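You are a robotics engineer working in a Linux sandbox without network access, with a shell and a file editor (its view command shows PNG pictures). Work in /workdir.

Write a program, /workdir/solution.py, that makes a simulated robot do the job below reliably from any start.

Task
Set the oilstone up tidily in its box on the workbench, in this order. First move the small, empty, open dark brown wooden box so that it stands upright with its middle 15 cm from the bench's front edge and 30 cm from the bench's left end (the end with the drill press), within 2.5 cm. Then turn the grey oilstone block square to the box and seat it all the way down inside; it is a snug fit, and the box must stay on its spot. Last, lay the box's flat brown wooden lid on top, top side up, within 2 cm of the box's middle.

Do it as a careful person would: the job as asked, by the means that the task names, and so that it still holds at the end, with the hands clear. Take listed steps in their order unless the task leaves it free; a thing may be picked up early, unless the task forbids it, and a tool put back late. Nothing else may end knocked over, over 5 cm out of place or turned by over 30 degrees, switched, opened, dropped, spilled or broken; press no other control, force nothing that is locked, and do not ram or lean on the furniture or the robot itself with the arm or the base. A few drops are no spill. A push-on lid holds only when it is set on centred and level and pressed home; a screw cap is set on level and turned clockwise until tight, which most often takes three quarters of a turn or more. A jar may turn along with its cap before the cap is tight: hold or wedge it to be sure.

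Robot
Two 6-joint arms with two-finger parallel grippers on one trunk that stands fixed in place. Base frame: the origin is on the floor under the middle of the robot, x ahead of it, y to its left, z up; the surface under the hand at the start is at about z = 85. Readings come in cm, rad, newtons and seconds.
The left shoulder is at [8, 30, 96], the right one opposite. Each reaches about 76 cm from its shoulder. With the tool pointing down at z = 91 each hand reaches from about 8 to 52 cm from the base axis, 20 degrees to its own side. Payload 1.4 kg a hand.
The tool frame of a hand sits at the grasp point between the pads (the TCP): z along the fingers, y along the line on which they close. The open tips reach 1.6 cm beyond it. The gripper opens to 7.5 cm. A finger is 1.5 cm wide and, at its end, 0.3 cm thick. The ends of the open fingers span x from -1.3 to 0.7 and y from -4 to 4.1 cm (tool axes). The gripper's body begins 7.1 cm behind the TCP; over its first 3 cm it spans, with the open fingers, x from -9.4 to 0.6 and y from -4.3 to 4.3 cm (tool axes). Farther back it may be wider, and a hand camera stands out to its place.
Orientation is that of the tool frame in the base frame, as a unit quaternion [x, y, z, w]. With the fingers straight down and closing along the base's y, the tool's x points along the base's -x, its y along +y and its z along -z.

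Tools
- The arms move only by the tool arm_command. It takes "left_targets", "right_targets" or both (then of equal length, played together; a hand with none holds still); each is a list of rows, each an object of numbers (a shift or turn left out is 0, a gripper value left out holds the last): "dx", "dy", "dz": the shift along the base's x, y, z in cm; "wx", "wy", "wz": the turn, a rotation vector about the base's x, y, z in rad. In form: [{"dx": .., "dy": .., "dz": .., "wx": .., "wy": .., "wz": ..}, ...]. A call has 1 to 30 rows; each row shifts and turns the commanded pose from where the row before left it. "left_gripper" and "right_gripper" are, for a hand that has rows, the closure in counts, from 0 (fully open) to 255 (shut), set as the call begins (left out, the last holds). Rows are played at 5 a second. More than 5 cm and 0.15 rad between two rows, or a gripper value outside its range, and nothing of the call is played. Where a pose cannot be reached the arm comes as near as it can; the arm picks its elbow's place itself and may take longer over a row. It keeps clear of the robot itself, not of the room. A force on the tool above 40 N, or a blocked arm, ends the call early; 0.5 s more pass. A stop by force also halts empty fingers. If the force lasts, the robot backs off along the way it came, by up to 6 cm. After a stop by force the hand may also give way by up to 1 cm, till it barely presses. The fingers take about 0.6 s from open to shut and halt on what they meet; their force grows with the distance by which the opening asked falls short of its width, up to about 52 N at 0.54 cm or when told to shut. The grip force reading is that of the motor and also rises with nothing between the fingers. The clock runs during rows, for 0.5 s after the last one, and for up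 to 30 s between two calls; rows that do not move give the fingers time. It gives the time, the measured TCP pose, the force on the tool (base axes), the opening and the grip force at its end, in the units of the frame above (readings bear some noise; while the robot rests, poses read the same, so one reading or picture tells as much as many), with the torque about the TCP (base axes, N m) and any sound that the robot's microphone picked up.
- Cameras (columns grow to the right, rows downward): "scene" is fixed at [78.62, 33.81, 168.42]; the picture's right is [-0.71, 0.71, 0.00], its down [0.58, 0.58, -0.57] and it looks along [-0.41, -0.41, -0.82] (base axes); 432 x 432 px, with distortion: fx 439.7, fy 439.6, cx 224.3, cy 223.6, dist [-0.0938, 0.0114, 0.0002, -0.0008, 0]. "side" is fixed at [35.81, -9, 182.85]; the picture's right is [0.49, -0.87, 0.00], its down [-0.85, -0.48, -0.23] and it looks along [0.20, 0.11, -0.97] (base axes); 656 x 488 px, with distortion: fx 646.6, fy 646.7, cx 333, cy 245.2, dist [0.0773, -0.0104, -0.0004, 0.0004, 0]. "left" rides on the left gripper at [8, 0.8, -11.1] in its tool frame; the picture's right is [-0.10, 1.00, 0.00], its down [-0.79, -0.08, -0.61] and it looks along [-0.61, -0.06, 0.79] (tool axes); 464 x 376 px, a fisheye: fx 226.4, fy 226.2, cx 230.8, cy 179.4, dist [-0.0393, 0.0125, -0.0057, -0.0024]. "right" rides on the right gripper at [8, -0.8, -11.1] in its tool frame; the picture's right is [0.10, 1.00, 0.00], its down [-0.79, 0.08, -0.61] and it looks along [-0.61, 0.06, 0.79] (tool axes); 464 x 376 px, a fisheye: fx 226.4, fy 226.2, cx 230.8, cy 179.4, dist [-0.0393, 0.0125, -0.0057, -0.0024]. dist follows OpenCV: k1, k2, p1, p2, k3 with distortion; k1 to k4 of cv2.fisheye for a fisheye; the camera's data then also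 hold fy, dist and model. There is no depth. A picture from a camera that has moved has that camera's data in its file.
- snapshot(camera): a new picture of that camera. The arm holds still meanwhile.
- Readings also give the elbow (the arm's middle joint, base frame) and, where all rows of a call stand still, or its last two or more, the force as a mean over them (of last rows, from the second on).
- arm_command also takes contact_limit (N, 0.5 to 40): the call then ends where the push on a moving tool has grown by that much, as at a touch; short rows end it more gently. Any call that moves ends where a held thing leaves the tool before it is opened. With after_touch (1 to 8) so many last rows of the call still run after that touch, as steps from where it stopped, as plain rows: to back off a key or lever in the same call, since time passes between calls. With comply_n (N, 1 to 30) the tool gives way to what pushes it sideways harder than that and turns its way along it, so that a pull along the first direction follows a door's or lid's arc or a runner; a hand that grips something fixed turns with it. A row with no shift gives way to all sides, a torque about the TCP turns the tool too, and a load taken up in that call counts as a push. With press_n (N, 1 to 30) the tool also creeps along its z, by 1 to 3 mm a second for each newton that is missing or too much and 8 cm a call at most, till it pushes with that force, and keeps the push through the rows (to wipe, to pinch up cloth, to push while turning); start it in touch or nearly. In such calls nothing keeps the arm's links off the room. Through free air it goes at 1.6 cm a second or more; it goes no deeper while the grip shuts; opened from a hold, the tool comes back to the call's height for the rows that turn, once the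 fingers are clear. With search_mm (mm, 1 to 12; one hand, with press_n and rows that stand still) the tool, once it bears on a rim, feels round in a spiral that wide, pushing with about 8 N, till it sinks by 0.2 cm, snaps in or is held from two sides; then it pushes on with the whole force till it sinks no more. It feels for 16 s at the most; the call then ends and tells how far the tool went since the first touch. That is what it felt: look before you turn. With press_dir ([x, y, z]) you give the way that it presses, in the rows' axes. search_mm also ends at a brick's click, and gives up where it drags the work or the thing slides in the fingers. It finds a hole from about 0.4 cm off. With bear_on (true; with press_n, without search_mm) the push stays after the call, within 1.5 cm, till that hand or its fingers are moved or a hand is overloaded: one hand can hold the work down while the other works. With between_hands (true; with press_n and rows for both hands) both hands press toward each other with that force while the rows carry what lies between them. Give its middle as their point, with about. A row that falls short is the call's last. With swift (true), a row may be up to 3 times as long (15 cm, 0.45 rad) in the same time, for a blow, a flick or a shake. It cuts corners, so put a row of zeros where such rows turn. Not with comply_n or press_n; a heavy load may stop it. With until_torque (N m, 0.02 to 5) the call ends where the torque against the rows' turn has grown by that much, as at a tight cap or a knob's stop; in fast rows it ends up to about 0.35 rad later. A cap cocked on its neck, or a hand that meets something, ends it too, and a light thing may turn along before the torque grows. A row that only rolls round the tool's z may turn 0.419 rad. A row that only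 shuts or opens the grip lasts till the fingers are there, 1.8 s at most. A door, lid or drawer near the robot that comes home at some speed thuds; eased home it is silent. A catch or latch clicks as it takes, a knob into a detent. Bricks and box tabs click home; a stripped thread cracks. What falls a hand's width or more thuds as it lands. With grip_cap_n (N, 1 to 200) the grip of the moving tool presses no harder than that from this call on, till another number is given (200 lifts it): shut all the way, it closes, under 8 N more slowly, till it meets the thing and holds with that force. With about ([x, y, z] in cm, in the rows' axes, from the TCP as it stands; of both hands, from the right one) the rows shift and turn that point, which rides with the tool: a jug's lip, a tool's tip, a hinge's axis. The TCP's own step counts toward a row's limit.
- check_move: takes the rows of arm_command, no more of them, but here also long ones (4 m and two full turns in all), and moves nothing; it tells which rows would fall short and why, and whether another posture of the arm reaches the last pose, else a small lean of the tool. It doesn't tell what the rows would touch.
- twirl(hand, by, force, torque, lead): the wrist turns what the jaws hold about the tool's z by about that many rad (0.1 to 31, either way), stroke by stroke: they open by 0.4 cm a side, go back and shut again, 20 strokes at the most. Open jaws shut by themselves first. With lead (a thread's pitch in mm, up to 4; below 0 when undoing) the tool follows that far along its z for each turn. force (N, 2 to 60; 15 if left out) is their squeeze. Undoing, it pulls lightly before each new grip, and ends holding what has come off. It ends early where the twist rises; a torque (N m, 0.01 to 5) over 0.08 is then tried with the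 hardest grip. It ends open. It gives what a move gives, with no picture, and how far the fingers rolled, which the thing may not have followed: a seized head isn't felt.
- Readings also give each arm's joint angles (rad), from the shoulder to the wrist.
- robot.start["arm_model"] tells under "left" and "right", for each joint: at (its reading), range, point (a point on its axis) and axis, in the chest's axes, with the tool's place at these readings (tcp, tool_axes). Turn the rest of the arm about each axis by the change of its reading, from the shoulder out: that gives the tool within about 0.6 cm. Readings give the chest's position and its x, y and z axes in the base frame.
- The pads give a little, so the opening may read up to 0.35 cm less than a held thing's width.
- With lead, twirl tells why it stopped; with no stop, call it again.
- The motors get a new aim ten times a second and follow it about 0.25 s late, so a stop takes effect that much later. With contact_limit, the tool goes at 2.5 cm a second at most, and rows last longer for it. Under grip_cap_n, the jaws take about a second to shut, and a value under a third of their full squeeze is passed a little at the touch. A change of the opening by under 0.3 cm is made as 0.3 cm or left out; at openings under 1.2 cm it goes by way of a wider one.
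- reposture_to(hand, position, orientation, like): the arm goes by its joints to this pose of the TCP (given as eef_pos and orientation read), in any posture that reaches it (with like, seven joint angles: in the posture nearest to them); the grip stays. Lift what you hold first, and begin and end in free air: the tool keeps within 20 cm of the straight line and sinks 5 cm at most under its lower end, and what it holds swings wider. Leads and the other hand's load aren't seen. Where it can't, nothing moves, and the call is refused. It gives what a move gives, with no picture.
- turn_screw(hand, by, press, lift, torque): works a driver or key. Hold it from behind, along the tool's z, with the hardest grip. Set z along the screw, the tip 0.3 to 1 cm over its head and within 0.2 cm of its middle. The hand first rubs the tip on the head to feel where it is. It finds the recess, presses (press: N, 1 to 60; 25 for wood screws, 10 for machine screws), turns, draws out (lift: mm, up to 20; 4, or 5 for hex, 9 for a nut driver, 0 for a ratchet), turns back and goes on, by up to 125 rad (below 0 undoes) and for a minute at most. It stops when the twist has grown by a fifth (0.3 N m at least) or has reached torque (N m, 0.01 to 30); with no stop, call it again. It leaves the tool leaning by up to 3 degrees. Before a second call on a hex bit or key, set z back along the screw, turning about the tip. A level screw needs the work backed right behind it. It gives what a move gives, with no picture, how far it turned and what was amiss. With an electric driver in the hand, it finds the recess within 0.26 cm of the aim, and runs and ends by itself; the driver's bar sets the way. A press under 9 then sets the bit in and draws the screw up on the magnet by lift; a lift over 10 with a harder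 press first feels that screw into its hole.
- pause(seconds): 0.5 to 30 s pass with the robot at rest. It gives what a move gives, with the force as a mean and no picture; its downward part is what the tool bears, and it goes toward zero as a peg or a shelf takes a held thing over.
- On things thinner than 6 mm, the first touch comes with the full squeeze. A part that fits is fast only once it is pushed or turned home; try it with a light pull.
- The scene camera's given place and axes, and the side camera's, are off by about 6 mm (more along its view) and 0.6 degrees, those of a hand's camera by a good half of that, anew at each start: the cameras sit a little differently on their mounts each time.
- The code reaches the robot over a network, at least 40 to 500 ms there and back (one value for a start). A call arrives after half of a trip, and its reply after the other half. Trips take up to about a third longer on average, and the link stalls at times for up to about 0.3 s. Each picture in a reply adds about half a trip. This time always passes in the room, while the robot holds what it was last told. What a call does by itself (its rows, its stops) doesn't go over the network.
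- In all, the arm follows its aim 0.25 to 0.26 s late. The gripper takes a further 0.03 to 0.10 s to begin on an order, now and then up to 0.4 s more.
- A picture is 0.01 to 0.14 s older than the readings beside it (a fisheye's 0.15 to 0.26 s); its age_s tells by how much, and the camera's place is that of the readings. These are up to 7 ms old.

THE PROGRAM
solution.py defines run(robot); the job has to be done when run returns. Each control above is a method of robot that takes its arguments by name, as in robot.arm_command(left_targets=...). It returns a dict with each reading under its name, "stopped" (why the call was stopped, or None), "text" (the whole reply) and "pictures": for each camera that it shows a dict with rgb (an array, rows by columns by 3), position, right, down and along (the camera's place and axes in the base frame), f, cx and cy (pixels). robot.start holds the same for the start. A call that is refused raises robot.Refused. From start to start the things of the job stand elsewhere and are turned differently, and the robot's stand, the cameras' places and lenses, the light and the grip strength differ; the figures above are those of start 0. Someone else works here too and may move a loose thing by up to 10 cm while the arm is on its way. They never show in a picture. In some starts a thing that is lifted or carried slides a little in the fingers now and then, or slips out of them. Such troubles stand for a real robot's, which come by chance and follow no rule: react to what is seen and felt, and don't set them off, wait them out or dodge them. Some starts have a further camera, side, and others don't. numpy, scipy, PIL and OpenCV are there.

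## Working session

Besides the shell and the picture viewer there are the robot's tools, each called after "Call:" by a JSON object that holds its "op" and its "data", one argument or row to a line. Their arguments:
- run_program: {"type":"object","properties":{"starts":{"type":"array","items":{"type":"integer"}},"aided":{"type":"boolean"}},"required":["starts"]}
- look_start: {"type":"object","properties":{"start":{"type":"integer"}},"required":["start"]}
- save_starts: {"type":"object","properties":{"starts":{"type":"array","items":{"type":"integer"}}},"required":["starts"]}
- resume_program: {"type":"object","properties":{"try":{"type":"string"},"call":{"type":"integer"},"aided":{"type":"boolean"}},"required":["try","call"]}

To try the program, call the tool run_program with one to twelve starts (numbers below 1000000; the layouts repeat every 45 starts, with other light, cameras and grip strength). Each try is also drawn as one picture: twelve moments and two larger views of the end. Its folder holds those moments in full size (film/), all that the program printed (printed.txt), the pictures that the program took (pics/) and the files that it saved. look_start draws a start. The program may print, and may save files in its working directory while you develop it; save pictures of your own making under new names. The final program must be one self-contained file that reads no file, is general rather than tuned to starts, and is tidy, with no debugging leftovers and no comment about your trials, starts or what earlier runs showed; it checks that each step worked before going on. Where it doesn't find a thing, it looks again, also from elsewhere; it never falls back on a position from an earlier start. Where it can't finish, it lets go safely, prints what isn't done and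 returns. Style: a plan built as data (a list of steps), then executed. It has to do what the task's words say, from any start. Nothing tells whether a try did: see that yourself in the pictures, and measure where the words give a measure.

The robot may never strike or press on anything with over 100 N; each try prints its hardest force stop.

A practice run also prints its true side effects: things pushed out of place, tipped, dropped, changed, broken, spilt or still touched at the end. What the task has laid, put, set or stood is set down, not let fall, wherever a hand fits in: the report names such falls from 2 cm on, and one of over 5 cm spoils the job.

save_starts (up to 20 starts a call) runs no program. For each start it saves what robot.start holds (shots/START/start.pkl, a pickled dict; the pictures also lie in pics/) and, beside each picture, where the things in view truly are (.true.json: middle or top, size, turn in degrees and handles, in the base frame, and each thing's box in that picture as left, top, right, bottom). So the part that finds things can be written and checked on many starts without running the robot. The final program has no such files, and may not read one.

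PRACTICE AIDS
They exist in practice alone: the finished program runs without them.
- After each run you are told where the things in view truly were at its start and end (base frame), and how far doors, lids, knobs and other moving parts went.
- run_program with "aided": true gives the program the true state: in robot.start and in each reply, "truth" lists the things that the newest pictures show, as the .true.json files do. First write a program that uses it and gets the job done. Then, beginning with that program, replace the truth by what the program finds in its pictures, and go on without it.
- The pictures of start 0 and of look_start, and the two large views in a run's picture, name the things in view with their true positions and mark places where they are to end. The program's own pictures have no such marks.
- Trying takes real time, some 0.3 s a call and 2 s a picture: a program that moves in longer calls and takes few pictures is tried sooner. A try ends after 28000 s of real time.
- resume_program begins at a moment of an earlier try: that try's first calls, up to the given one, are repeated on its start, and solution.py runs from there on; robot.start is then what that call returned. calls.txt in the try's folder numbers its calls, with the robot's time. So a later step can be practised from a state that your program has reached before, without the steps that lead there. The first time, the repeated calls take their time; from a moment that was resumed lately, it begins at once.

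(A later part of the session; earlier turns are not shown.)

```bash
cd /workdir && wc -l src/*.py && cat build.sh && cat src/a_head.py src/b_view.py src/c_fit.py
```

```text
  100 src/a_head.py
   79 src/b_view.py
  224 src/c_fit.py
  103 src/d_map.py
  289 src/e_arm.py
  101 src/f_plan.py
  162 src/g_bench.py
  290 src/h_job.py
 1348 total
#!/bin/bash
# build.sh final | dev [log.pkl call]
cd /workdir
cat src/[a-h]_*.py > solution.py
if [ "$1" = dev ]; then
  cat dev/z_dev.py dev/fault.py >> solution.py
  if [ -n "$2" ]; then echo "RESUME = ('$2', $3)" >> solution.py; else echo "RESUME = None" >> solution.py; fi
fi
python3 -c "import solution" && wc -l solution.py
"""Set the oilstone up in its box: the box onto its spot, the stone into the box, the lid on top.

The fixed cameras give a rough map of the bench. Near a part, its wire model is fitted to the picture
of the hand's camera, which gives the part's place and also how far the hand truly leans and sags.
Lengths are in cm and angles in rad, in the robot's base frame.
"""
from collections import namedtuple
from contextlib import suppress
from copy import copy
from itertools import product

import cv2
import numpy as np
from scipy import ndimage
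from scipy.spatial.transform import Rotation

DEG = np.pi / 180
BENCH_Z = 85.0
FROM_FRONT, FROM_LEFT = 15.0, 30.0
SIZE = {"box": (6.0, 6.4, 2.7), "stone": (4.8, 5.2, 2.6), "lid": (6.1, 6.5, 1.1),
        "filled": (6.0, 6.4, 3.1), "closed": (6.1, 6.5, 3.8)}
WALL = 0.5
OPENING = 7.5
FINGER_BACK = ((0.2, 1.21), (0.43, 0.11), (0.58, -0.99), (1.0, -2.19), (1.58, -3.49), (2.09, -4.79))
FINGER_FAR_EDGE = ((-1.39, 0.61), (-2.22, -0.59), (-3.01, -1.89), (-3.88, -3.19))
HANDS = ("left", "right")
UP = np.array([0.0, 0.0, 1.0])


class Setback(Exception):
    """A step went wrong in a way that a fresh look and another attempt may put right."""


# ---------------------------------------------------------------- poses

def rotation(vector):
    return Rotation.from_rotvec(vector).as_matrix()


def rotvec(matrix):
    return Rotation.from_matrix(matrix).as_rotvec()


def wrap(angle, period=2 * np.pi):
    return (angle + period / 2) % period - period / 2


class Pose:
    """A rigid placement. A part's frame lies in the middle of its underside, x along its short side."""

    def __init__(self, p=(0, 0, 0), R=None):
        self.p = np.array(p, float)
        self.R = np.eye(3) if R is None else np.array(R, float)

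    @staticmethod
    def flat(x, y, yaw, z=BENCH_Z):
        return Pose((x, y, z), rotation(yaw * UP))

    def __matmul__(self, other):
        return Pose(self.p + self.R @ other.p, self.R @ other.R)

    def inverse(self):
        return Pose(-self.R.T @ self.p, self.R.T)

    def apply(self, points):
        return np.asarray(points) @ self.R.T + self.p

    def moved(self, shift, turn=(0, 0, 0)):
        return Pose(self.p + shift, rotation(turn) @ self.R)

    def raised(self, height):
        return self.moved(height * UP)

    def spun(self, angle):
        return Pose(self.p, self.R @ rotation(angle * UP))

    def way_to(self, other):
        """The motion that leads to another pose: a shift, then a turn."""
        return np.r_[other.p - self.p, rotvec(other.R @ self.R.T)]

    def toward(self, other, share):
        return self.moved(*np.split(share * self.way_to(other), 2))

    @property
    def xy(self):
        return self.p[:2]

    @property
    def yaw(self):
        return np.arctan2(self.R[1, 0] - self.R[0, 1], self.R[0, 0] + self.R[1, 1])

    @property
    def lean(self):
        return np.arccos(np.clip(self.R[2, 2], -1, 1))


def distance(a, b):
    return float(np.linalg.norm(np.asarray(a) - b))


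# ---------------------------------------------------------------- pictures

class View:
    """A picture with its camera's lens and pose."""

    def __init__(self, picture):
        axes = np.column_stack([picture["right"], picture["down"], picture["along"]])
        self.pose = Pose(picture["position"], Rotation.from_matrix(axes).as_matrix())
        self.focal = np.array([picture["f"], picture.get("fy", picture["f"])])
        self.centre = np.array([picture["cx"], picture["cy"]])
        self.dist = np.array(picture.get("dist", np.zeros(5)), float)
        self.fisheye = picture.get("model") == "fisheye"
        self.rgb = np.asarray(picture["rgb"], np.float32)
        self.covers = []
        self._gradients, self._edge_maps = {}, {}

    def covered(self, covers):
        """The same view with more things known to stand in the way."""
        view = copy(self)
        view.covers = self.covers + covers
        return view

    def project(self, points):
        """Pixels of points, and whether they lie within the picture."""
        x, y, z = np.moveaxis((np.asarray(points) - self.pose.p) @ self.pose.R, -1, 0)
        k = self.dist
        if self.fisheye:
            r = np.hypot(x, y) + 1e-9
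            angle = np.arctan2(r, z)
            a2 = np.minimum(angle, 1.2) ** 2
            scale = angle * (1 + a2 * (k[0] + a2 * (k[1] + a2 * (k[2] + a2 * k[3])))) / r
            u, v, ahead = x * scale, y * scale, angle < 1.04
        else:
            x, y = x / np.maximum(z, 1e-3), y / np.maximum(z, 1e-3)
            r2 = np.minimum(x * x + y * y, 1.5)
            scale = 1 + r2 * (k[0] + r2 * (k[1] + r2 * k[4]))
            u = x * scale + 2 * k[2] * x * y + k[3] * (r2 + 2 * x * x)
            v = y * scale + 2 * k[3] * x * y + k[2] * (r2 + 2 * y * y)
            ahead = r2 < 1.5
        pixels = np.stack([u, v], -1) * self.focal + self.centre
        limit = np.array(self.rgb.shape[1::-1]) - 3
        return pixels, ahead & ((pixels > 2) & (pixels < limit)).all(-1)

    def colours(self, points):
        pixels, inside = self.project(points)
        return sample(self.rgb, pixels), inside

    def gradients(self, blur):
        """The slopes of brightness and of two hues across and down the picture, relative to the local brightness."""
        if blur not in self._gradients:
            mix = np.array([[0.3, 0.59, 0.11], [1.1, -0.2, -0.9], [0.9, -1.4, 0.5]], np.float32)
            image = self.rgb @ mix.T
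            level = cv2.GaussianBlur(image[..., 0], (0, 0), 6)[..., None] + 20
            image = cv2.GaussianBlur(image, (0, 0), blur)
            self._gradients[blur] = [np.gradient(image, axis=a) / level for a in (1, 0)]
        return self._gradients[blur]

    def edge_maps(self, blur):
        """For eight directions, how clearly each pixel lies on an edge that faces that way."""
        if blur not in self._edge_maps:
            across, down = self.gradients(blur)
            maps = [saturated(0.7 * np.linalg.norm(across * np.cos(a) + down * np.sin(a), axis=-1))
                    for a in np.arange(8) * np.pi / 8]
            self._edge_maps[blur] = [np.float32(maps[k] - 0.5 * maps[k - 4]) for k in range(8)]
        return self._edge_maps[blur]


def saturated(strength):
    return strength ** 2 / (strength ** 2 + 0.03 ** 2)


def sample(image, pixels):
    """An image's values at any array of sub-pixel places."""
    flat = np.asarray(pixels, np.float32).reshape(-1, 2)
    padded = np.pad(flat, ((0, -len(flat) % 256), (0, 0))).reshape(-1, 256, 2)
    values = cv2.remap(image, padded, None, cv2.INTER_LINEAR, borderMode=cv2.BORDER_REPLICATE)
    return values.reshape(-1, image.shape[2])[:len(flat)].reshape(*np.shape(pixels)[:-1], -1)


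# ---------------------------------------------------------------- fitting wire models

Solid = namedtuple("Solid", "normals offsets")
Trace = namedtuple("Trace", "index pixels normals expected weights")
Fit = namedtuple("Fit", "pose spread score")


def block(low, high):
    return Solid(np.vstack([np.eye(3), -np.eye(3)]), np.r_[high, -np.asarray(low)])


def hidden(points, eye, covers):
    """Which points lie, for the eye, behind any of the covers, which are pairs of a pose and a convex solid."""
    result = np.zeros(points.shape[:-1], bool)
    for pose, solid in covers:
        normals = solid.normals @ pose.R.T
        room = solid.offsets - (points - pose.p) @ normals.T
        rate = (eye - points) @ normals.T
        cut = room / np.where(np.abs(rate) < 1e-9, 1e-9, rate)
        enter = np.where(rate < -1e-9, cut, 0).max(-1)
        leave = np.where(rate < -1e-9, 1, cut).min(-1)
        result |= np.maximum(enter, 0) < np.minimum(leave, 1)
    return result


class Wire:
    """A thing's edges in short pieces.

    An edge is given by its two ends, the normals of its two faces and its sort: an "outer" one can stand out
    against the bench, a "hollow" one is where two faces meet in a groove.
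    """

    def __init__(self, edges, solids):
        self.solids = solids
        points, faces, sorts = [], [], []
        for start, end, first, second, sort in edges:
            count = max(1, round(distance(start, end) / 1.3))
            steps = np.linspace(0.06, 0.94, 5 * count).reshape(count, 5, 1)
            points += list(start + steps * (np.asarray(end) - start))
            faces += [(first, second)] * count
            sorts += [sort] * count
        self.points, self.faces, self.sorts = np.array(points), np.array(faces, float), np.array(sorts)

    def trace(self, view, pose, with_covers=True):
        """The pieces in sight: their pixels, their normals there and the change of colour due across them.

        From close by, the outline weighs more than the edges within it, which are often faint.
        """
        points, faces = pose.apply(self.points), self.faces @ pose.R.T
        middles, eye = points[:, 2], view.pose.p
        rays = (eye - middles) / np.linalg.norm(eye - middles, axis=1, keepdims=True)
        facing = np.einsum("nfi,ni->nf", faces, rays)
        pixels, inside = view.project(points)
        covers = [(pose, solid) for solid in self.solids]
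        lifted = points[:, ::2] + 0.02 * faces.sum(1)[:, None]
        shown = inside.all(1) & ~hidden(lifted, eye, covers).any(1) & (facing > 0.03).any(1)
        if with_covers:
            shown &= ~hidden(lifted, eye, view.covers).any(1)
        along = pixels[:, -1] - pixels[:, 0]
        length = np.linalg.norm(along, axis=1, keepdims=True) + 1e-9
        normals = along[:, ::-1] * (1, -1) / length
        outward = np.sign(((view.project(middles + 0.05 * faces.sum(1))[0] - pixels[:, 2]) * normals).sum(1))
        inward = np.where(self.sorts == "hollow", 0.05, -0.05)[:, None] * faces[:, 1]
        first_side = np.sign(((view.project(middles + inward)[0] - pixels[:, 2]) * normals).sum(1))
        crease = (facing > 0).all(1)
        expected = np.where(crease[:, None], np.outer(first_side * (faces[:, 0, 2] > 0.8), (1, 0, 0)),
                            np.outer(outward * (self.sorts == "outer"), (1, 1, 0)))
        index = np.flatnonzero(shown & (length[:, 0] > 1.5))
        weights = np.where(view.fisheye & (crease | ~np.isin(self.sorts, ("outer", "rim"))), 0.5, 1.0)
        return Trace(index, pixels[index], normals[index], expected[index], weights[index])


def part_shape(kind, base=0.0):
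    """The edges and solids of a part whose underside lies at height base."""
    bevel = 0.0 if kind == "stone" else 0.03
    a, b = SIZE[kind][0] / 2 - bevel, SIZE[kind][1] / 2 - bevel
    foot, top, wall = base + bevel, base + SIZE[kind][2] - bevel, WALL - 2 * bevel

    def ring(inset, z, face, sort):
        sign = 1 if sort == "outer" else -1
        for side in (1, -1):
            x, y = side * (a - inset), side * (b - inset)
            yield (x, -y, z), (x, y, z), face, (sign * side, 0, 0), sort
            yield (-x, y, z), (x, y, z), face, (0, sign * side, 0), sort

    edges = [*ring(0, top, UP, "outer"), *ring(0, foot, -UP, "outer")]
    edges += [((i * a, j * b, foot), (i * a, j * b, top), (i, 0, 0), (0, j, 0), "outer")
              for i, j in product((1, -1), repeat=2)]
    if kind != "box":
        return edges, [block((-a, -b, foot), (a, b, top))]
    edges += [*ring(wall, top, UP, "inner"), *ring(wall, WALL, UP, "hollow")]
    return edges, [block((-a, -b, foot), (a, b, WALL)),
                   block((-a, -b, foot), (wall - a, b, top)), block((a - wall, -b, foot), (a, b, top)),
                   block((-a, -b, foot), (a, wall - b, top)), block((-a, b - wall, foot), (a, b, top))]


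def filled_box_shape():
    """The box with the stone seated in it."""
    (box_edges, box_solids), (stone_edges, stone_solids) = part_shape("box"), part_shape("stone", WALL)
    edges = [edge for edge in box_edges if edge[4] == "outer"]
    edges += [(*edge[:4], "inner") for edge in stone_edges[:4]]
    return edges, box_solids + stone_solids


def box_walls_shape():
    """The outside of the box's walls, which looks the same whatever lies in or on the box."""
    edges, solids = part_shape("box")
    rim = [(start, end, wall, wall, "rim") for start, end, _, wall, _ in edges[:4]]
    return rim + edges[4:12], solids


def open_fingers_wire(opening):
    """The outlines of the two fingers as a hand's camera sees them, in the tool frame."""
    edges = []
    for side in (1, -1):
        face = side * opening / 2
        back = [(0.7, face + side * thick, z) for thick, z in FINGER_BACK]
        far = [(x, face, z) for x, z in FINGER_FAR_EDGE]
        edges += [(a, b, (1, 0, 0), (0, side, 0), "outer") for a, b in zip(back, back[1:])]
        edges += [(a, b, (0, -side, 0), (-0.8, 0, 0.6), "outer") for a, b in zip(far, far[1:])]
        edges.append(((0.7, face - side * 0.05, 1.31), (0.7, face + side * 0.15, 1.31), (1, 0, 0), UP, "outer"))
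    return Wire(edges, [])


def gripper_solids(opening):
    """Generous hulls of the two fingers and of the gripper's body, in the tool frame."""
    fingers = [Solid(np.array([(0, -side, 0), (1, 0, 0), (0, 0, 1), (0, 0, -1), (-1, 0, 0.65), (0, side, 0.32)]),
                     np.array([0.05 - opening / 2, 0.85, 1.75, 8.0, 2.0, opening / 2 + 0.75])) for side in (1, -1)]
    return fingers + [block((-9.4, -6, -20), (0.6, 6, -6.3))]


WIRES = {kind: Wire(*part_shape(kind)) for kind in ("box", "stone", "lid", "closed")}
WIRES.update(filled=Wire(*filled_box_shape()), walls=Wire(*box_walls_shape()))


def covers_of(kind, pose, margin=0.0):
    return [(pose, Solid(solid.normals, solid.offsets + margin)) for solid in WIRES[kind].solids]


def spread_of(place, height, lean, yaw):
    """The covariance of a pose: of its shift, then of its turn."""
    return np.diag(np.square([place, place, height, lean, lean, yaw]))


def swing_about(pose, pivot, angle):
    """The covariance that a pose gets from an unknown turn about a point."""
    lever = np.vstack([np.cross(np.eye(3), pose.p - pivot).T, np.eye(3)])
    return angle ** 2 * lever @ lever.T


def edge_profiles(view, trace, offsets, blur):
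    """For each piece, how much of an edge there is at these distances across it."""
    at = trace.pixels[:, None] + offsets[:, None, None] * trace.normals[:, None, None]
    slope = sum(sample(part, at).mean(2) * trace.normals[:, None, axis, None]
                for axis, part in enumerate(view.gradients(blur)))
    wrong_way = (slope * trace.expected[:, None]).sum(-1) < 0
    return np.linalg.norm(slope, axis=-1) * np.where(wrong_way, 0.4, 1.0)


def refine(view, wire, prior, spread, shift=None, widths=(3.0, 2.0, 1.3, 0.9, 0.7, 0.7)):
    """Pull a wire onto the picture's edges. With shift, it is first carried that many pixels across the picture."""
    pose, stiffness = prior, np.linalg.inv(spread)
    for width in ([None] if shift is not None else []) + list(widths):
        trace = wire.trace(view, pose)
        if len(trace.index) < 5:
            return Fit(pose, spread, 0.0)
        local = wire.points[trace.index, 2]
        if width is None:
            peaks, worth = (trace.normals @ shift)[:, None], np.ones((len(local), 1))
        else:
            offsets = np.arange(-2.5 * width - 1, 2.5 * width + 1.01, 0.5)
            profile = edge_profiles(view, trace, offsets, 1.2 if width > 1.5 else 0.7)
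            before, here, after = profile[:, :-2], profile[:, 1:-1], profile[:, 2:]
            peaks = offsets[1:-1] + 0.25 * (before - after) / np.minimum(before - 2 * here + after, -1e-9)
            worth = np.where((here >= before) & (here > after), saturated(here), 0)
            peaks = np.where(worth > 0, peaks, 0)
        for _ in range(3):
            points = pose.apply(local)
            pixels = view.project(points)[0]
            rate = np.stack([((view.project(points + step)[0] - pixels) * trace.normals).sum(1)
                             for step in 0.01 * np.eye(3)], 1) / 0.01
            jacobian = np.hstack([rate, np.cross(points - pose.p, rate)])
            misses = peaks - ((pixels - trace.pixels[:, 2]) * trace.normals).sum(1)[:, None]
            match = worth if width is None else worth * np.exp(-0.5 * (misses / width) ** 2)
            share = match / (match.sum(1, keepdims=True) + 0.02)
            weight = trace.weights[:, None] * match * share / (0.5 * (width or 1.0)) ** 2
            strayed = prior.way_to(pose)
            information = stiffness + jacobian.T @ (weight.sum(1)[:, None] * jacobian)
            step = np.linalg.solve(information, jacobian.T @ (weight * misses).sum(1) - stiffness @ strayed)
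            pose = pose.moved(step[:3], step[3:])
    return Fit(pose, np.linalg.inv(information), match.max(1) @ trace.weights / (trace.weights.sum() + 2))


def best_fits(view, wire, guesses, reach, keep):
    """Slide each guess, a pose with its covariance, over the picture by up to reach cm, and refine the best ones."""
    middle = guesses[0][0].p
    scale = view.focal[0] / distance(middle, view.pose.p)
    stride = 2 if scale > 8 else 1
    span = stride * int(np.ceil(reach * scale / stride))
    contrast = [np.pad(layer, span + 1) for layer in view.edge_maps(1.2 if stride == 1 else 1.6)]
    found = []
    for pose, spread in guesses:
        trace = wire.trace(view, pose, with_covers=False)
        total = np.zeros((2 * span // stride + 1,) * 2, np.float32)
        bins = np.round(np.arctan2(trace.normals[:, 1], trace.normals[:, 0]) * 8 / np.pi).astype(int) % 8
        for k, weight, piece in zip(bins, trace.weights, np.round(trace.pixels[:, 1::2]).astype(int) + 1):
            for u, v in piece:
                total += weight * contrast[k][v:v + 2 * span + 1:stride, u:u + 2 * span + 1:stride]
        row, column = np.unravel_index(total.argmax(), total.shape)
        found.append((total.max() / (trace.weights.sum() + 2), pose, spread, np.array([column, row]) * stride - span))
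    found.sort(key=lambda item: -item[0])
    return [refine(view, wire, pose, spread, shift=shift, widths=(2.0, 1.3, 0.9, 0.7, 0.7)[2 - stride:])
            for _, pose, spread, shift in found[:keep]]


def search(view, wire, guesses, reach, keep=4):
    return max(best_fits(view, wire, guesses, reach, keep), key=lambda fit: fit.score)


def best_way_round(view, wire, fit, spread):
    """A part is nearly square: try it a quarter turn round as well."""
    return max(fit, refine(view, wire, fit.pose.spun(np.pi / 2), spread), key=lambda way: way.score)
```

```bash
cd /workdir && cat src/d_map.py src/e_arm.py src/f_plan.py
```

```text
# ---------------------------------------------------------------- the bench from afar

CELL = 0.25
GRID_X, GRID_Y = np.arange(20, 85, CELL), np.arange(-60, 62, CELL)


def tints(rgb):
    """Brightness, warmth (red over blue) and redness (red over green), as logarithms."""
    r, g, b = np.moveaxis(np.log(rgb + 4), -1, 0)
    return np.stack([g, r - b, r - g], -1)


class Overhead:
    """A view laid flat on the bench's plane."""

    def __init__(self, view):
        self.view = view
        x, y = np.meshgrid(GRID_X, GRID_Y, indexing="ij")
        points = np.stack([x, y, np.full_like(x, BENCH_Z)], -1)
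        rgb, self.inside = view.colours(points)
        self.inside &= ~hidden(points, view.pose.p, view.covers)
        self.tints = tints(cv2.GaussianBlur(rgb, (0, 0), 0.8))
        lit = self.tints[self.inside & (self.tints[..., 0] > np.log(30))]
        self.wood = np.median(lit[lit[:, 1] >= np.percentile(lit[:, 1], 70)], 0) if len(lit) else np.zeros(3)
        self.paleness = np.clip((self.wood[1] - self.tints[..., 1]) / 0.35, -0.3, 1.2)

    def edge(self, origin, outward, length):
        """How far from origin, going outward, the bench's top ends; looked for over that length to either side.

        Gives the distance and how clear the edge is, or None.
        """
        steps, sideways = np.arange(0, 50, CELL), np.arange(-length, length, 2 * CELL)
        xy = origin + steps[:, None, None] * outward + sideways[:, None] * outward[::-1] * (1, -1)
        cells = ((xy - (GRID_X[0], GRID_Y[0])) / CELL)[..., ::-1]
        layers = np.dstack([self.tints[..., 0] + 1.5 * self.tints[..., 1], self.paleness, self.inside])
        level, pale, inside = np.moveaxis(sample(np.float32(layers), cells), -1, 0)
        wooden, inside = pale < 0.6, inside > 0.99
        seen = inside[:-6] & inside[6:]
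        drop = np.where(seen & wooden[:-6], level[1:-5] - level[5:-1], 0)
        count = np.maximum(seen.sum(1), 1)
        support, clearness = (drop > 0.15).sum(1) / count, np.clip(drop, 0, 0.8).sum(1) / count
        wood_beyond = np.array([(wooden & inside)[k + 20:k + 50].sum() / (inside[k + 20:k + 50].sum() + 30)
                                for k in range(len(drop))])
        good = (support > 0.55) & (count >= 8) & (wood_beyond < 0.5)
        peaks = np.flatnonzero(good & (clearness == ndimage.maximum_filter1d(clearness, 5)))
        if not len(peaks):
            return None
        near = slice(max(peaks[0] - 2, 0), peaks[0] + 3)
        return np.average(steps[3:-3][near], weights=clearness[near] ** 2), clearness[peaks[0]]

    def front_edge(self):
        """A point on the bench's front edge and the direction into the bench, or None."""
        origin, found = np.array([65.0, 0.0]), []
        for angle in np.arange(-10, 10.1, 0.5) * DEG:
            inward = np.array([np.cos(angle), np.sin(angle)])
            edge = self.edge(origin, -inward, 25)
            if edge:
                found.append((edge[1], origin - edge[0] * inward, inward))
        best = max((clearness for clearness, _, _ in found), default=None)
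        clear = [line for clearness, *line in found if clearness > 0.95 * best]
        return np.mean(clear, 0) if clear else None

    def corner(self, point, inward):
        """Where the front edge, given by a point and the direction into the bench, meets the left end, or None."""
        leftward = inward[::-1] * (-1, 1)
        edge = self.edge(point + 12 * inward + 10 * leftward, leftward, 11)
        return None if edge is None else point + (10 + edge[0]) * leftward

    def blobs(self, count):
        """The places where a patch of about a part's size stands out from the wood around it."""
        darkness = np.clip((self.wood[0] - self.tints[..., 0]) / 0.7, 0, 1)
        odd = np.where(self.inside, np.maximum(self.paleness, 0.6 * self.paleness + 0.6 * darkness), 0.5)
        inner, near, wide = (cv2.blur(odd, (n, n)) for n in (15, 35, 51))
        stands_out = inner - (wide * 51 ** 2 - near * 35 ** 2) / (51 ** 2 - 35 ** 2)
        peaks = np.argwhere((stands_out == ndimage.maximum_filter(stands_out, 13)) & (stands_out > 0.2) & self.inside)
        peaks = sorted(peaks, key=lambda cell: -stands_out[tuple(cell)])
        return [(GRID_X[i], GRID_Y[j]) for i, j in peaks[:count]]

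    def top_tints(self, kind, pose):
        """The tints in the middle of a part's top, compared with the bench's."""
        patch = [(x, y, SIZE[kind][2]) for x, y in product(np.linspace(-1.6, 1.6, 5), repeat=2)]
        return np.median(tints(self.view.colours(pose.apply(patch))[0]), 0) - self.wood

    def has_colour_of(self, kind, pose):
        bright, warmth, redness = self.top_tints(kind, pose)
        if kind in ("stone", "filled"):
            return -1.0 < bright < 0.4 and warmth < -0.25 and redness < -0.11
        return -1.6 < bright < (0.0 if kind == "box" else 0.4) and warmth < -0.15 and -0.2 < redness < 0.08

    def candidates(self, kinds, spread):
        """All fits of these kinds of part to the blobs, as pairs of kind and fit."""
        fits, eye = [], self.view.pose.p
        for (x, y), kind in product(self.blobs(12), kinds):
            xy = np.array([x, y]) + (eye[:2] - (x, y)) * SIZE[kind][2] / 2 / (eye[2] - BENCH_Z)
            if self.has_colour_of(kind, Pose.flat(*xy, 0)):
                guesses = [(Pose.flat(*xy, yaw), spread) for yaw in np.arange(0, 180, 7.5) * DEG]
                fit = search(self.view, WIRES[kind], guesses, 2.2, keep=2)
                fit = best_way_round(self.view, WIRES[kind], fit, spread)
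                if fit.score > 0.45 and self.has_colour_of(kind, fit.pose):
                    fits.append((kind, fit))
        return fits


# ---------------------------------------------------------------- the arms

Held = namedtuple("Held", "kind pose score")
TINY = 0.01 * DEG
STILL = np.zeros(6)
JOINT_PLAY = np.array([0.003, 0.013, 0.005, 0.005, 0.005, 0.004])


def tool_axes(heading, tilt):
    """The orientation of a hand whose fingers lean from straight down toward the heading."""
    return rotation(heading * UP) @ rotation((0, np.pi - tilt, 0))


def forward_of(tool):
    """The level direction in which a hand faces, away from its camera."""
    ahead = np.cross(tool.R[:, 1], UP)
    return ahead / np.linalg.norm(ahead)


def short_of(tool, back, up):
    return tool.moved(up * UP - back * forward_of(tool))


def size_of(motion, lever):
    """The length of a motion's shift, or of its turn at that lever if this is more."""
    return max(np.linalg.norm(motion[:3]), lever * np.linalg.norm(motion[3:]))


def in_steps(motion, count):
    count = int(np.clip(np.ceil(count), 1, 27))
    return [motion / count] * count


class Arm:
    """One arm, and what its camera has taught about how far the hand truly is from where it is read."""

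    def __init__(self, robot, hand):
        self.robot, self.hand = robot, hand
        self.offset, self.slant, self.doubt, self.leeway = np.zeros(3), np.eye(3), 2.0, 2.7
        self.held, self.sag, self.mishaps = None, np.zeros(6), []
        self._measure_links(robot.start["arm_model"][hand], robot.start["chest position"])
        self._read(robot.start)
        self.aim = self.reading
        self.parking = Pose((21.0, 1.1 * self.base[1], BENCH_Z + 15), tool_axes(0, 0))
        view = View(robot.start["pictures"][hand])
        self.mount = self.given_mount = self.reading.inverse() @ view.pose
        self.mount_score = 0.5
        self._find_mount(view)

    @property
    def pose(self):
        return Pose(self.reading.p + self.offset, self.slant @ self.reading.R)

    @property
    def load(self):
        """The pose of the part in the fingers."""
        return self.pose @ self.held.pose

    # reach

    def _measure_links(self, model, chest):
        self.base, shoulder, _, elbow, knuckle, pivot, roll = np.array(model["point"]) + chest
        tool = Pose(np.add(model["tcp"], chest), np.transpose(model["tool_axes"]))
        wrist = roll + tool.R[:, 2] * ((pivot - roll) @ tool.R[:, 2])
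        self.wrist, self.wrist_link = tool.inverse().apply(wrist), distance(wrist, knuckle)
        self.shoulder = np.array([distance(shoulder[:2], self.base[:2]), shoulder[2]])
        self.length = distance(shoulder, elbow) + distance(elbow, knuckle)
        self.turning = np.any(model["axis"], axis=1)
        self.hinges = np.add(model["point"], chest)[self.turning], np.array(model["axis"])[self.turning]
        self.zeros = np.array(model["at"])[self.turning]

    def _jacobian(self):
        link, columns = Pose(), []
        for point, axis, angle in zip(*self.hinges, self.joints - self.zeros):
            columns.append(np.r_[np.cross(link.R @ axis, self.reading.p - link.apply(point)), link.R @ axis])
            turn = rotation(axis * angle)
            link = link @ Pose(point - turn @ point, turn)
        return np.transpose(columns)

    def slack(self, tool):
        """How much farther the arm could stretch with its hand at this pose."""
        wrist = tool.apply(self.wrist)
        radius = distance(wrist[:2], self.base[:2])
        along = np.array([tool.R[:2, 2] @ (wrist - self.base)[:2] / radius, tool.R[2, 2]])
        knuckle = (radius, wrist[2]) - self.wrist_link * along / np.linalg.norm(along)
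        return self.length - distance(knuckle, self.shoulder)

    def homeward(self, tool):
        """The level direction from the hand to the shoulder."""
        return (self.base - tool.p) * (1, 1, 0) / distance(self.base[:2], tool.xy)

    def within_reach(self, tool, slack):
        """The pose drawn toward the shoulder as far as it takes to leave the arm that much slack."""
        poses = (tool.moved(pull * self.homeward(tool)) for pull in np.arange(0, 25, 0.2))
        return next((pose for pose in poses if self.slack(pose) >= slack), tool)

    def twist(self, tool):
        """The angle between the way the hand faces and the way from the shoulder to it."""
        return np.arccos(np.clip(-forward_of(tool) @ self.homeward(tool), -1, 1))

    # moving

    def _read(self, reply):
        axes = Rotation.from_quat(reply[self.hand + "_orientation"]).as_matrix()
        self.reading = Pose(reply[self.hand + "_eef_pos"], axes)
        self.joints = np.array(reply[self.hand + "_joint angles"])[self.turning]
        self.opening = reply[self.hand + "_opening"]

    def _command(self, motions, **options):
        rows = [dict(zip(("dx", "dy", "dz", "wx", "wy", "wz"), map(float, motion))) for motion in motions]
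        reply = self.robot.arm_command(**{self.hand + "_targets": rows}, **options)
        self._read(reply)
        for motion in motions:
            self.aim = self.reading if reply["stopped"] else self.aim.moved(motion[:3], motion[3:])
        if self.held and self.opening < min(SIZE[self.held.kind][:2]) - 0.8:
            kind, self.held = self.held.kind, None
            raise Setback(f"the {kind} has left the fingers")
        if reply["stopped"]:
            raise Setback(f"the {self.hand} arm was stopped: {reply['stopped']}")

    def _lag(self):
        """How far each joint is behind its aim, beyond its steady sag."""
        return np.linalg.pinv(self._jacobian()) @ self.reading.way_to(self.aim) - self.sag

    def _strain(self):
        """How far the aim lies beyond something that holds the hand back."""
        lag = self._lag()
        return np.linalg.norm(self._jacobian()[:3] @ (lag - np.clip(lag, -JOINT_PLAY, JOINT_PLAY)))

    def nudge(self, motion, stride=1.0):
        """Shift and turn the arm's aim, by about stride cm a row.

        Friction holds a joint until its aim leads by the joint's play. The first two rows take that play up.
        A large lag in free air means that the arm has given up part of its aim.
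        """
        if self.pose.p[2] > BENCH_Z + 8 and np.abs(self._lag() + self.sag).max() > 0.08:
            self.aim, self.sag = self.reading, np.zeros(6)
        jacobian, before = self._jacobian(), self.joints
        rates = np.linalg.pinv(jacobian) @ motion
        way = np.sign(rates) * (np.abs(rates) > 0.002)
        take_up = jacobian @ (way * np.clip(JOINT_PLAY - way * self._lag(), 0, 0.04))
        self.doubt = min(self.doubt + 0.05 * size_of(motion, 20), 2.0)
        self._command(in_steps(take_up, 2) + in_steps(motion, size_of(motion, 20) / stride) + [STILL])
        went = self.joints - before
        self.sag += 0.5 * np.clip(self._lag() - np.sign(went) * JOINT_PLAY, -0.01, 0.01) * (np.abs(went) > 0.003)

    def relax(self):
        """Bring the aim back to where the hand is, so that it presses on nothing."""
        motion = self.aim.way_to(self.reading) + self._jacobian() @ self.sag
        self._command(in_steps(motion, size_of(motion, 20) / 0.5) + [STILL])

    def go(self, target, stride=1.0, within=None):
        """Move straight to a pose. With within, correct what is missed until the hand is about that near."""
        wanted = Pose(target.p - self.offset, self.slant.T @ target.R)
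        goal = self.within_reach(wanted, 0.5)
        self.nudge(self.reading.way_to(goal), stride)
        if within is None:
            return
        for patience in (1.0, 1.4, 1.8):
            if size_of(self.reading.way_to(goal), 8) < patience * within or self._strain() > 3:
                break
            self.nudge(self.reading.way_to(goal), stride)
        if size_of(self.reading.way_to(wanted), 8) > 1.8 * within + 1:
            self.mishaps.append(target)
            self.relax()
            raise Setback(f"the {self.hand} hand does not get where it should")

    def rise(self, height):
        """Go up, and a little toward the shoulder, until the hand is at least that high over the bench."""
        missing = BENCH_Z + height - self.pose.p[2]
        if missing > 0:
            above = self.pose.moved((missing + 1) * (UP + 0.4 * self.homeward(self.pose)))
            self.go(self.within_reach(above, 1.5), stride=2.0, within=1.5)

    def park(self):
        if distance(self.reading.p, self.parking.p) > 5:
            self.rise(10)
            self.offset, self.slant = np.zeros(3), np.eye(3)
            self.go(self.parking, stride=2.8, within=3.0)

    def lower_onto(self, level=BENCH_Z):
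        """Take the held part down in short steps to about that level, until the hand no longer follows."""
        start, gap, sag, push = self.pose, self.load.p[2] - level, self.sag.copy(), 0.0
        while start.p[2] - self.pose.p[2] < gap + 2.2:
            before = self.pose.p
            self.nudge(np.r_[0.5 * (start.xy - before[:2]), -0.4, 0, 0, 0], stride=0.3)
            sunk, self.sag = before[2] - self.pose.p[2], sag.copy()
            push = push + 0.4 - sunk if sunk < 0.2 else 0.0
            if push > np.clip(gap - (start.p[2] - self.pose.p[2]), 0.3, 1.5):
                return
        raise Setback("nothing is felt under the hand")

    def open(self):
        self.held = None
        self._command([STILL] * 4, **{self.hand + "_gripper": 0})

    def shut(self):
        self._command([STILL] * 4, **{self.hand + "_gripper": 255})

    def hold(self, kind, part):
        """Take note of the part that the fingers have shut on, and so have centred and squared between them."""
        inside = self.pose.inverse() @ part
        axis = np.argmax(np.abs(inside.R[1]))
        squared = rotation(np.cross(inside.R[:, axis], (0, np.sign(inside.R[1, axis]), 0))) @ inside.R
        self.held = Held(kind, Pose(inside.p * (1, 0, 1), squared), None)

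    def bring(self, pose, **options):
        """Move the held part to a pose."""
        self.go(pose @ self.held.pose.inverse(), **options)

    # seeing

    def _find_mount(self, view):
        """The open fingers show where the camera truly sits on the hand."""
        tool = view.pose @ self.given_mount.inverse()
        spread = spread_of(0.4, 0.4, TINY, TINY) + swing_about(tool, view.pose.p, 0.35 * DEG)
        ray = (view.pose.p - tool.p) / distance(view.pose.p, tool.p)
        guesses = [(tool.moved(step * ray), spread) for step in np.linspace(-1.2, 1.2, 9)]
        fit = search(view, open_fingers_wire(self.opening), guesses, 1.0)
        if fit.score > self.mount_score:
            self.mount, self.mount_score = fit.pose.inverse() @ view.pose, fit.score

    def _follow_load(self, view):
        """Check how the held part lies in the fingers: it can slide along the pads and swing between them."""
        wire, load, axes = WIRES[self.held.kind], self.load, np.kron(np.eye(2), self.pose.R)

        def spread(slide, swing):
            return axes @ np.diag(np.square([slide, 0.1, slide, 0.7 * DEG, swing, 0.7 * DEG])) @ axes.T

        if self.held.score is None:
            fit = search(view, wire, [(load, spread(0.15, 1 * DEG))], 0.4)
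        else:
            fit = refine(view, wire, load, spread(0.03, 0.2 * DEG), widths=(0.9, 0.7))
            if fit.score > 0.7 * self.held.score:
                return
        for swings in ((0,), (-8 * DEG, 8 * DEG)):
            if fit.score < 0.75 * (self.held.score or 0.6):
                guesses = [(load.moved(step * view.pose.R[:, 2], swing * self.pose.R[:, 1]), spread(0.4, 3 * DEG))
                           for step, swing in product((0, -0.6, 0.6), swings)]
                slid = search(view, wire, guesses, 1.2)
                fit = slid if slid.score > fit.score + 0.12 else fit
        if fit.score > 0.4:
            self.held = Held(self.held.kind, self.pose.inverse() @ fit.pose, fit.score)

    def _place(self, view):
        view.pose = self.pose @ self.mount
        view.covers = [(self.pose, solid) for solid in gripper_solids(self.opening)]

    def look(self):
        """A picture from the hand's camera, placed where that is believed to be."""
        view = View(self.robot.snapshot(camera=self.hand)["pictures"][self.hand])
        self.reading = view.pose @ self.given_mount.inverse()
        if self.opening > OPENING - 0.2 and self.mount_score < 0.75:
            self._find_mount(view)
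        self._place(view)
        if self.held:
            self._follow_load(view)
            view.covers += covers_of(self.held.kind, self.load, 0.1)
        return view

    def locate(self, view, kind, believed):
        """Where the picture shows a part that is believed to be at a pose, or None."""
        doubt, ray = self.doubt, (believed.p - view.pose.p) / distance(believed.p, view.pose.p)
        spread = spread_of(doubt, 0.75 * doubt, TINY, 4 * DEG * doubt)
        spread += swing_about(believed, self.pose.p, 2 * DEG * doubt)
        steps = np.linspace(-doubt, doubt, 1 + 2 * int(np.ceil(1.5 * doubt)))
        guesses = [(believed.moved(1.5 * far * ray, 4 * DEG * turn * UP), spread)
                   for far, turn in product(steps, steps)]
        fit = search(view, WIRES[kind], guesses, 2.25 * doubt)
        return fit.pose if fit.score > (0.38 if kind == "box" else 0.45) else None

    def sight(self, view, kind, believed):
        """Correct the hand's pose by where a part is seen. Gives the part's pose, turned as it is seen to be.

        Gives None if the part is not there, or so far off that it must have been moved.
        """
        seen, tcp = self.locate(view, kind, believed), self.pose.p
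        if seen is None:
            return None
        upright = rotation(np.cross(seen.R[:, 2], believed.R[:, 2]))
        offset = self.offset + believed.p - tcp - upright @ (seen.p - tcp)
        if np.linalg.norm(offset) > self.leeway:
            self.leeway += 0.4
            return None
        self.offset, self.slant, self.doubt = offset, upright @ self.slant, 0.3
        self._place(view)
        return believed.spun(Pose(R=believed.R.T @ upright @ seen.R).yaw)


# ---------------------------------------------------------------- choosing grips

Move = namedtuple("Move", "cost arm grip target")
TIP_HEIGHT = {"box": 1.25, "filled": 1.0, "closed": 0.4, "stone": 1.35, "lid": 0.2}
HOVER = (4, 8)
TILTS = np.arange(10, 56, 5) * DEG
CAMERA_POINT, CAMERA_RADIUS = (8.0, 0.0, -11.1), 2.0
FINGER_POINTS = [(x, side * y, z) for side in (1, -1) for x, y, z in
                 ((0.7, 2.8, 1.6), (0.7, 4.0, 1.6), (-0.6, 4.0, 1.6), (0.7, 4.4, -1.0), (-2.2, 4.2, -0.6),
                  (0.7, 5.3, -3.5))]
ENTRY_LEAN = 8 * DEG
RIM = SIZE["box"][2]


def grips_on(kind):
    """The ways to hold a part, each a cost of its own and a pose of the hand in the part's frame."""
    for quarter, tilt, unusual in product(range(4), TILTS, (False, True)):
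        if kind == "stone":
            cost, tips, back = ((tilt - 20 * DEG) / (14 * DEG)) ** 2 + 6 * unusual, 0.5 * unusual, 0
        else:
            cost = ((tilt - 15 * DEG) / (25 * DEG)) ** 2 + 2.25 * unusual + 0.2 * (quarter % 2 == 0)
            tips, back = 0, 1.5 * unusual
        height = TIP_HEIGHT[kind] + tips + 1.6 * np.cos(tilt) + 0.7 * np.sin(tilt)
        yield cost, short_of(Pose(height * UP, tool_axes(quarter * np.pi / 2, tilt)), 0.9 * np.sin(tilt) + back, 0)


GRIPS = {kind: list(grips_on(kind)) for kind in TIP_HEIGHT}


def room_around(points, others):
    """How far each point is from the nearest of the other parts."""
    room = np.full(len(points), 20.0)
    for kind, pose in others:
        half = np.array(SIZE[kind]) / 2
        outside = np.abs((points - pose.p) @ pose.R - half * UP) - half
        room = np.minimum(room, np.linalg.norm(np.maximum(outside, 0), axis=1) + np.minimum(outside.max(1), 0))
    return room


def room_for_hand(tool, others):
    points = tool.apply([CAMERA_POINT] + FINGER_POINTS)
    room = room_around(points, others)
    return min(min(room[0], points[0, 2] - BENCH_Z) - CAMERA_RADIUS, room[1:].min())


def room_for_part(kind, pose, others):
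    shares = np.linspace(-0.5, 0.5, 5)
    return room_around(pose.apply(np.array(list(product(shares, shares, [0.05]))) * SIZE[kind]), others).min()


def effort(arm, tool, others):
    """How awkward a pose of the hand is, by the arm's reach and by the room around the fingers and the camera."""
    twist = arm.twist(tool)
    slack = min(arm.slack(tool), arm.slack(short_of(tool, *HOVER)) + 0.5) if twist < 80 * DEG else -1.0
    if slack < 1.0:
        return np.inf
    cramp = max(1.3 - room_for_hand(tool, others), 0)
    failures = sum(size_of(tool.way_to(pose), 30) < 10 for pose in arm.mishaps)
    stretch = 0.4 * max(4.5 - slack, 0) ** 2 + 2 * max(2.2 - slack, 0) ** 2
    return (twist / (50 * DEG)) ** 2 + stretch + 8 * cramp ** 2 + 2 * failures ** 2


def best_move(arms, kind, source, near_source, targets, near_target):
    """The easiest way for one hand to take a part from source to one of the targets, each a cost and a pose."""
    best = Move(np.inf, None, None, None)
    for arm, (own, grip) in product(arms, GRIPS[kind]):
        picking = own + effort(arm, source @ grip, near_source) if own < best.cost else np.inf
        for extra, target in targets:
            if picking + extra < best.cost:
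                cost = picking + extra + effort(arm, target @ grip, near_target)
                if cost < best.cost:
                    best = Move(cost, arm, grip, target)
    return best


def far_corner(base, box):
    """The signs, along the box's own axes, of its corner that is farthest from an arm's base."""
    return np.where((box.p - base) @ box.R < 0, -1.0, 1.0) * (1, 1, 0)


def stone_at_corner(box, corner, gap, height, lean=ENTRY_LEAN):
    """The stone leaning into a corner of the box: its low corner is gap from both walls and height over the rim."""
    axes = rotation(lean * np.cross(UP, corner))
    low_corner = corner * (np.array(SIZE["box"]) / 2 - WALL - gap) + (RIM + height) * UP
    return box @ Pose(low_corner - axes @ (corner * SIZE["stone"] / 2), axes)


def both_ways(pose):
    return [pose, pose.spun(np.pi)]


def way_into(arms, kind, source, box, others):
    """The easiest move that takes the stone into the box or the lid onto it."""
    moves = []
    for arm in arms:
        targets = [(0, stone_at_corner(way, far_corner(arm.base, way), 0, 0) if kind == "stone" else way.raised(RIM))
                   for way in both_ways(box)]
        moves.append(best_move([arm], kind, source, others + [("filled", box)], targets, others))
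    return min(moves, key=lambda move: move.cost)
```

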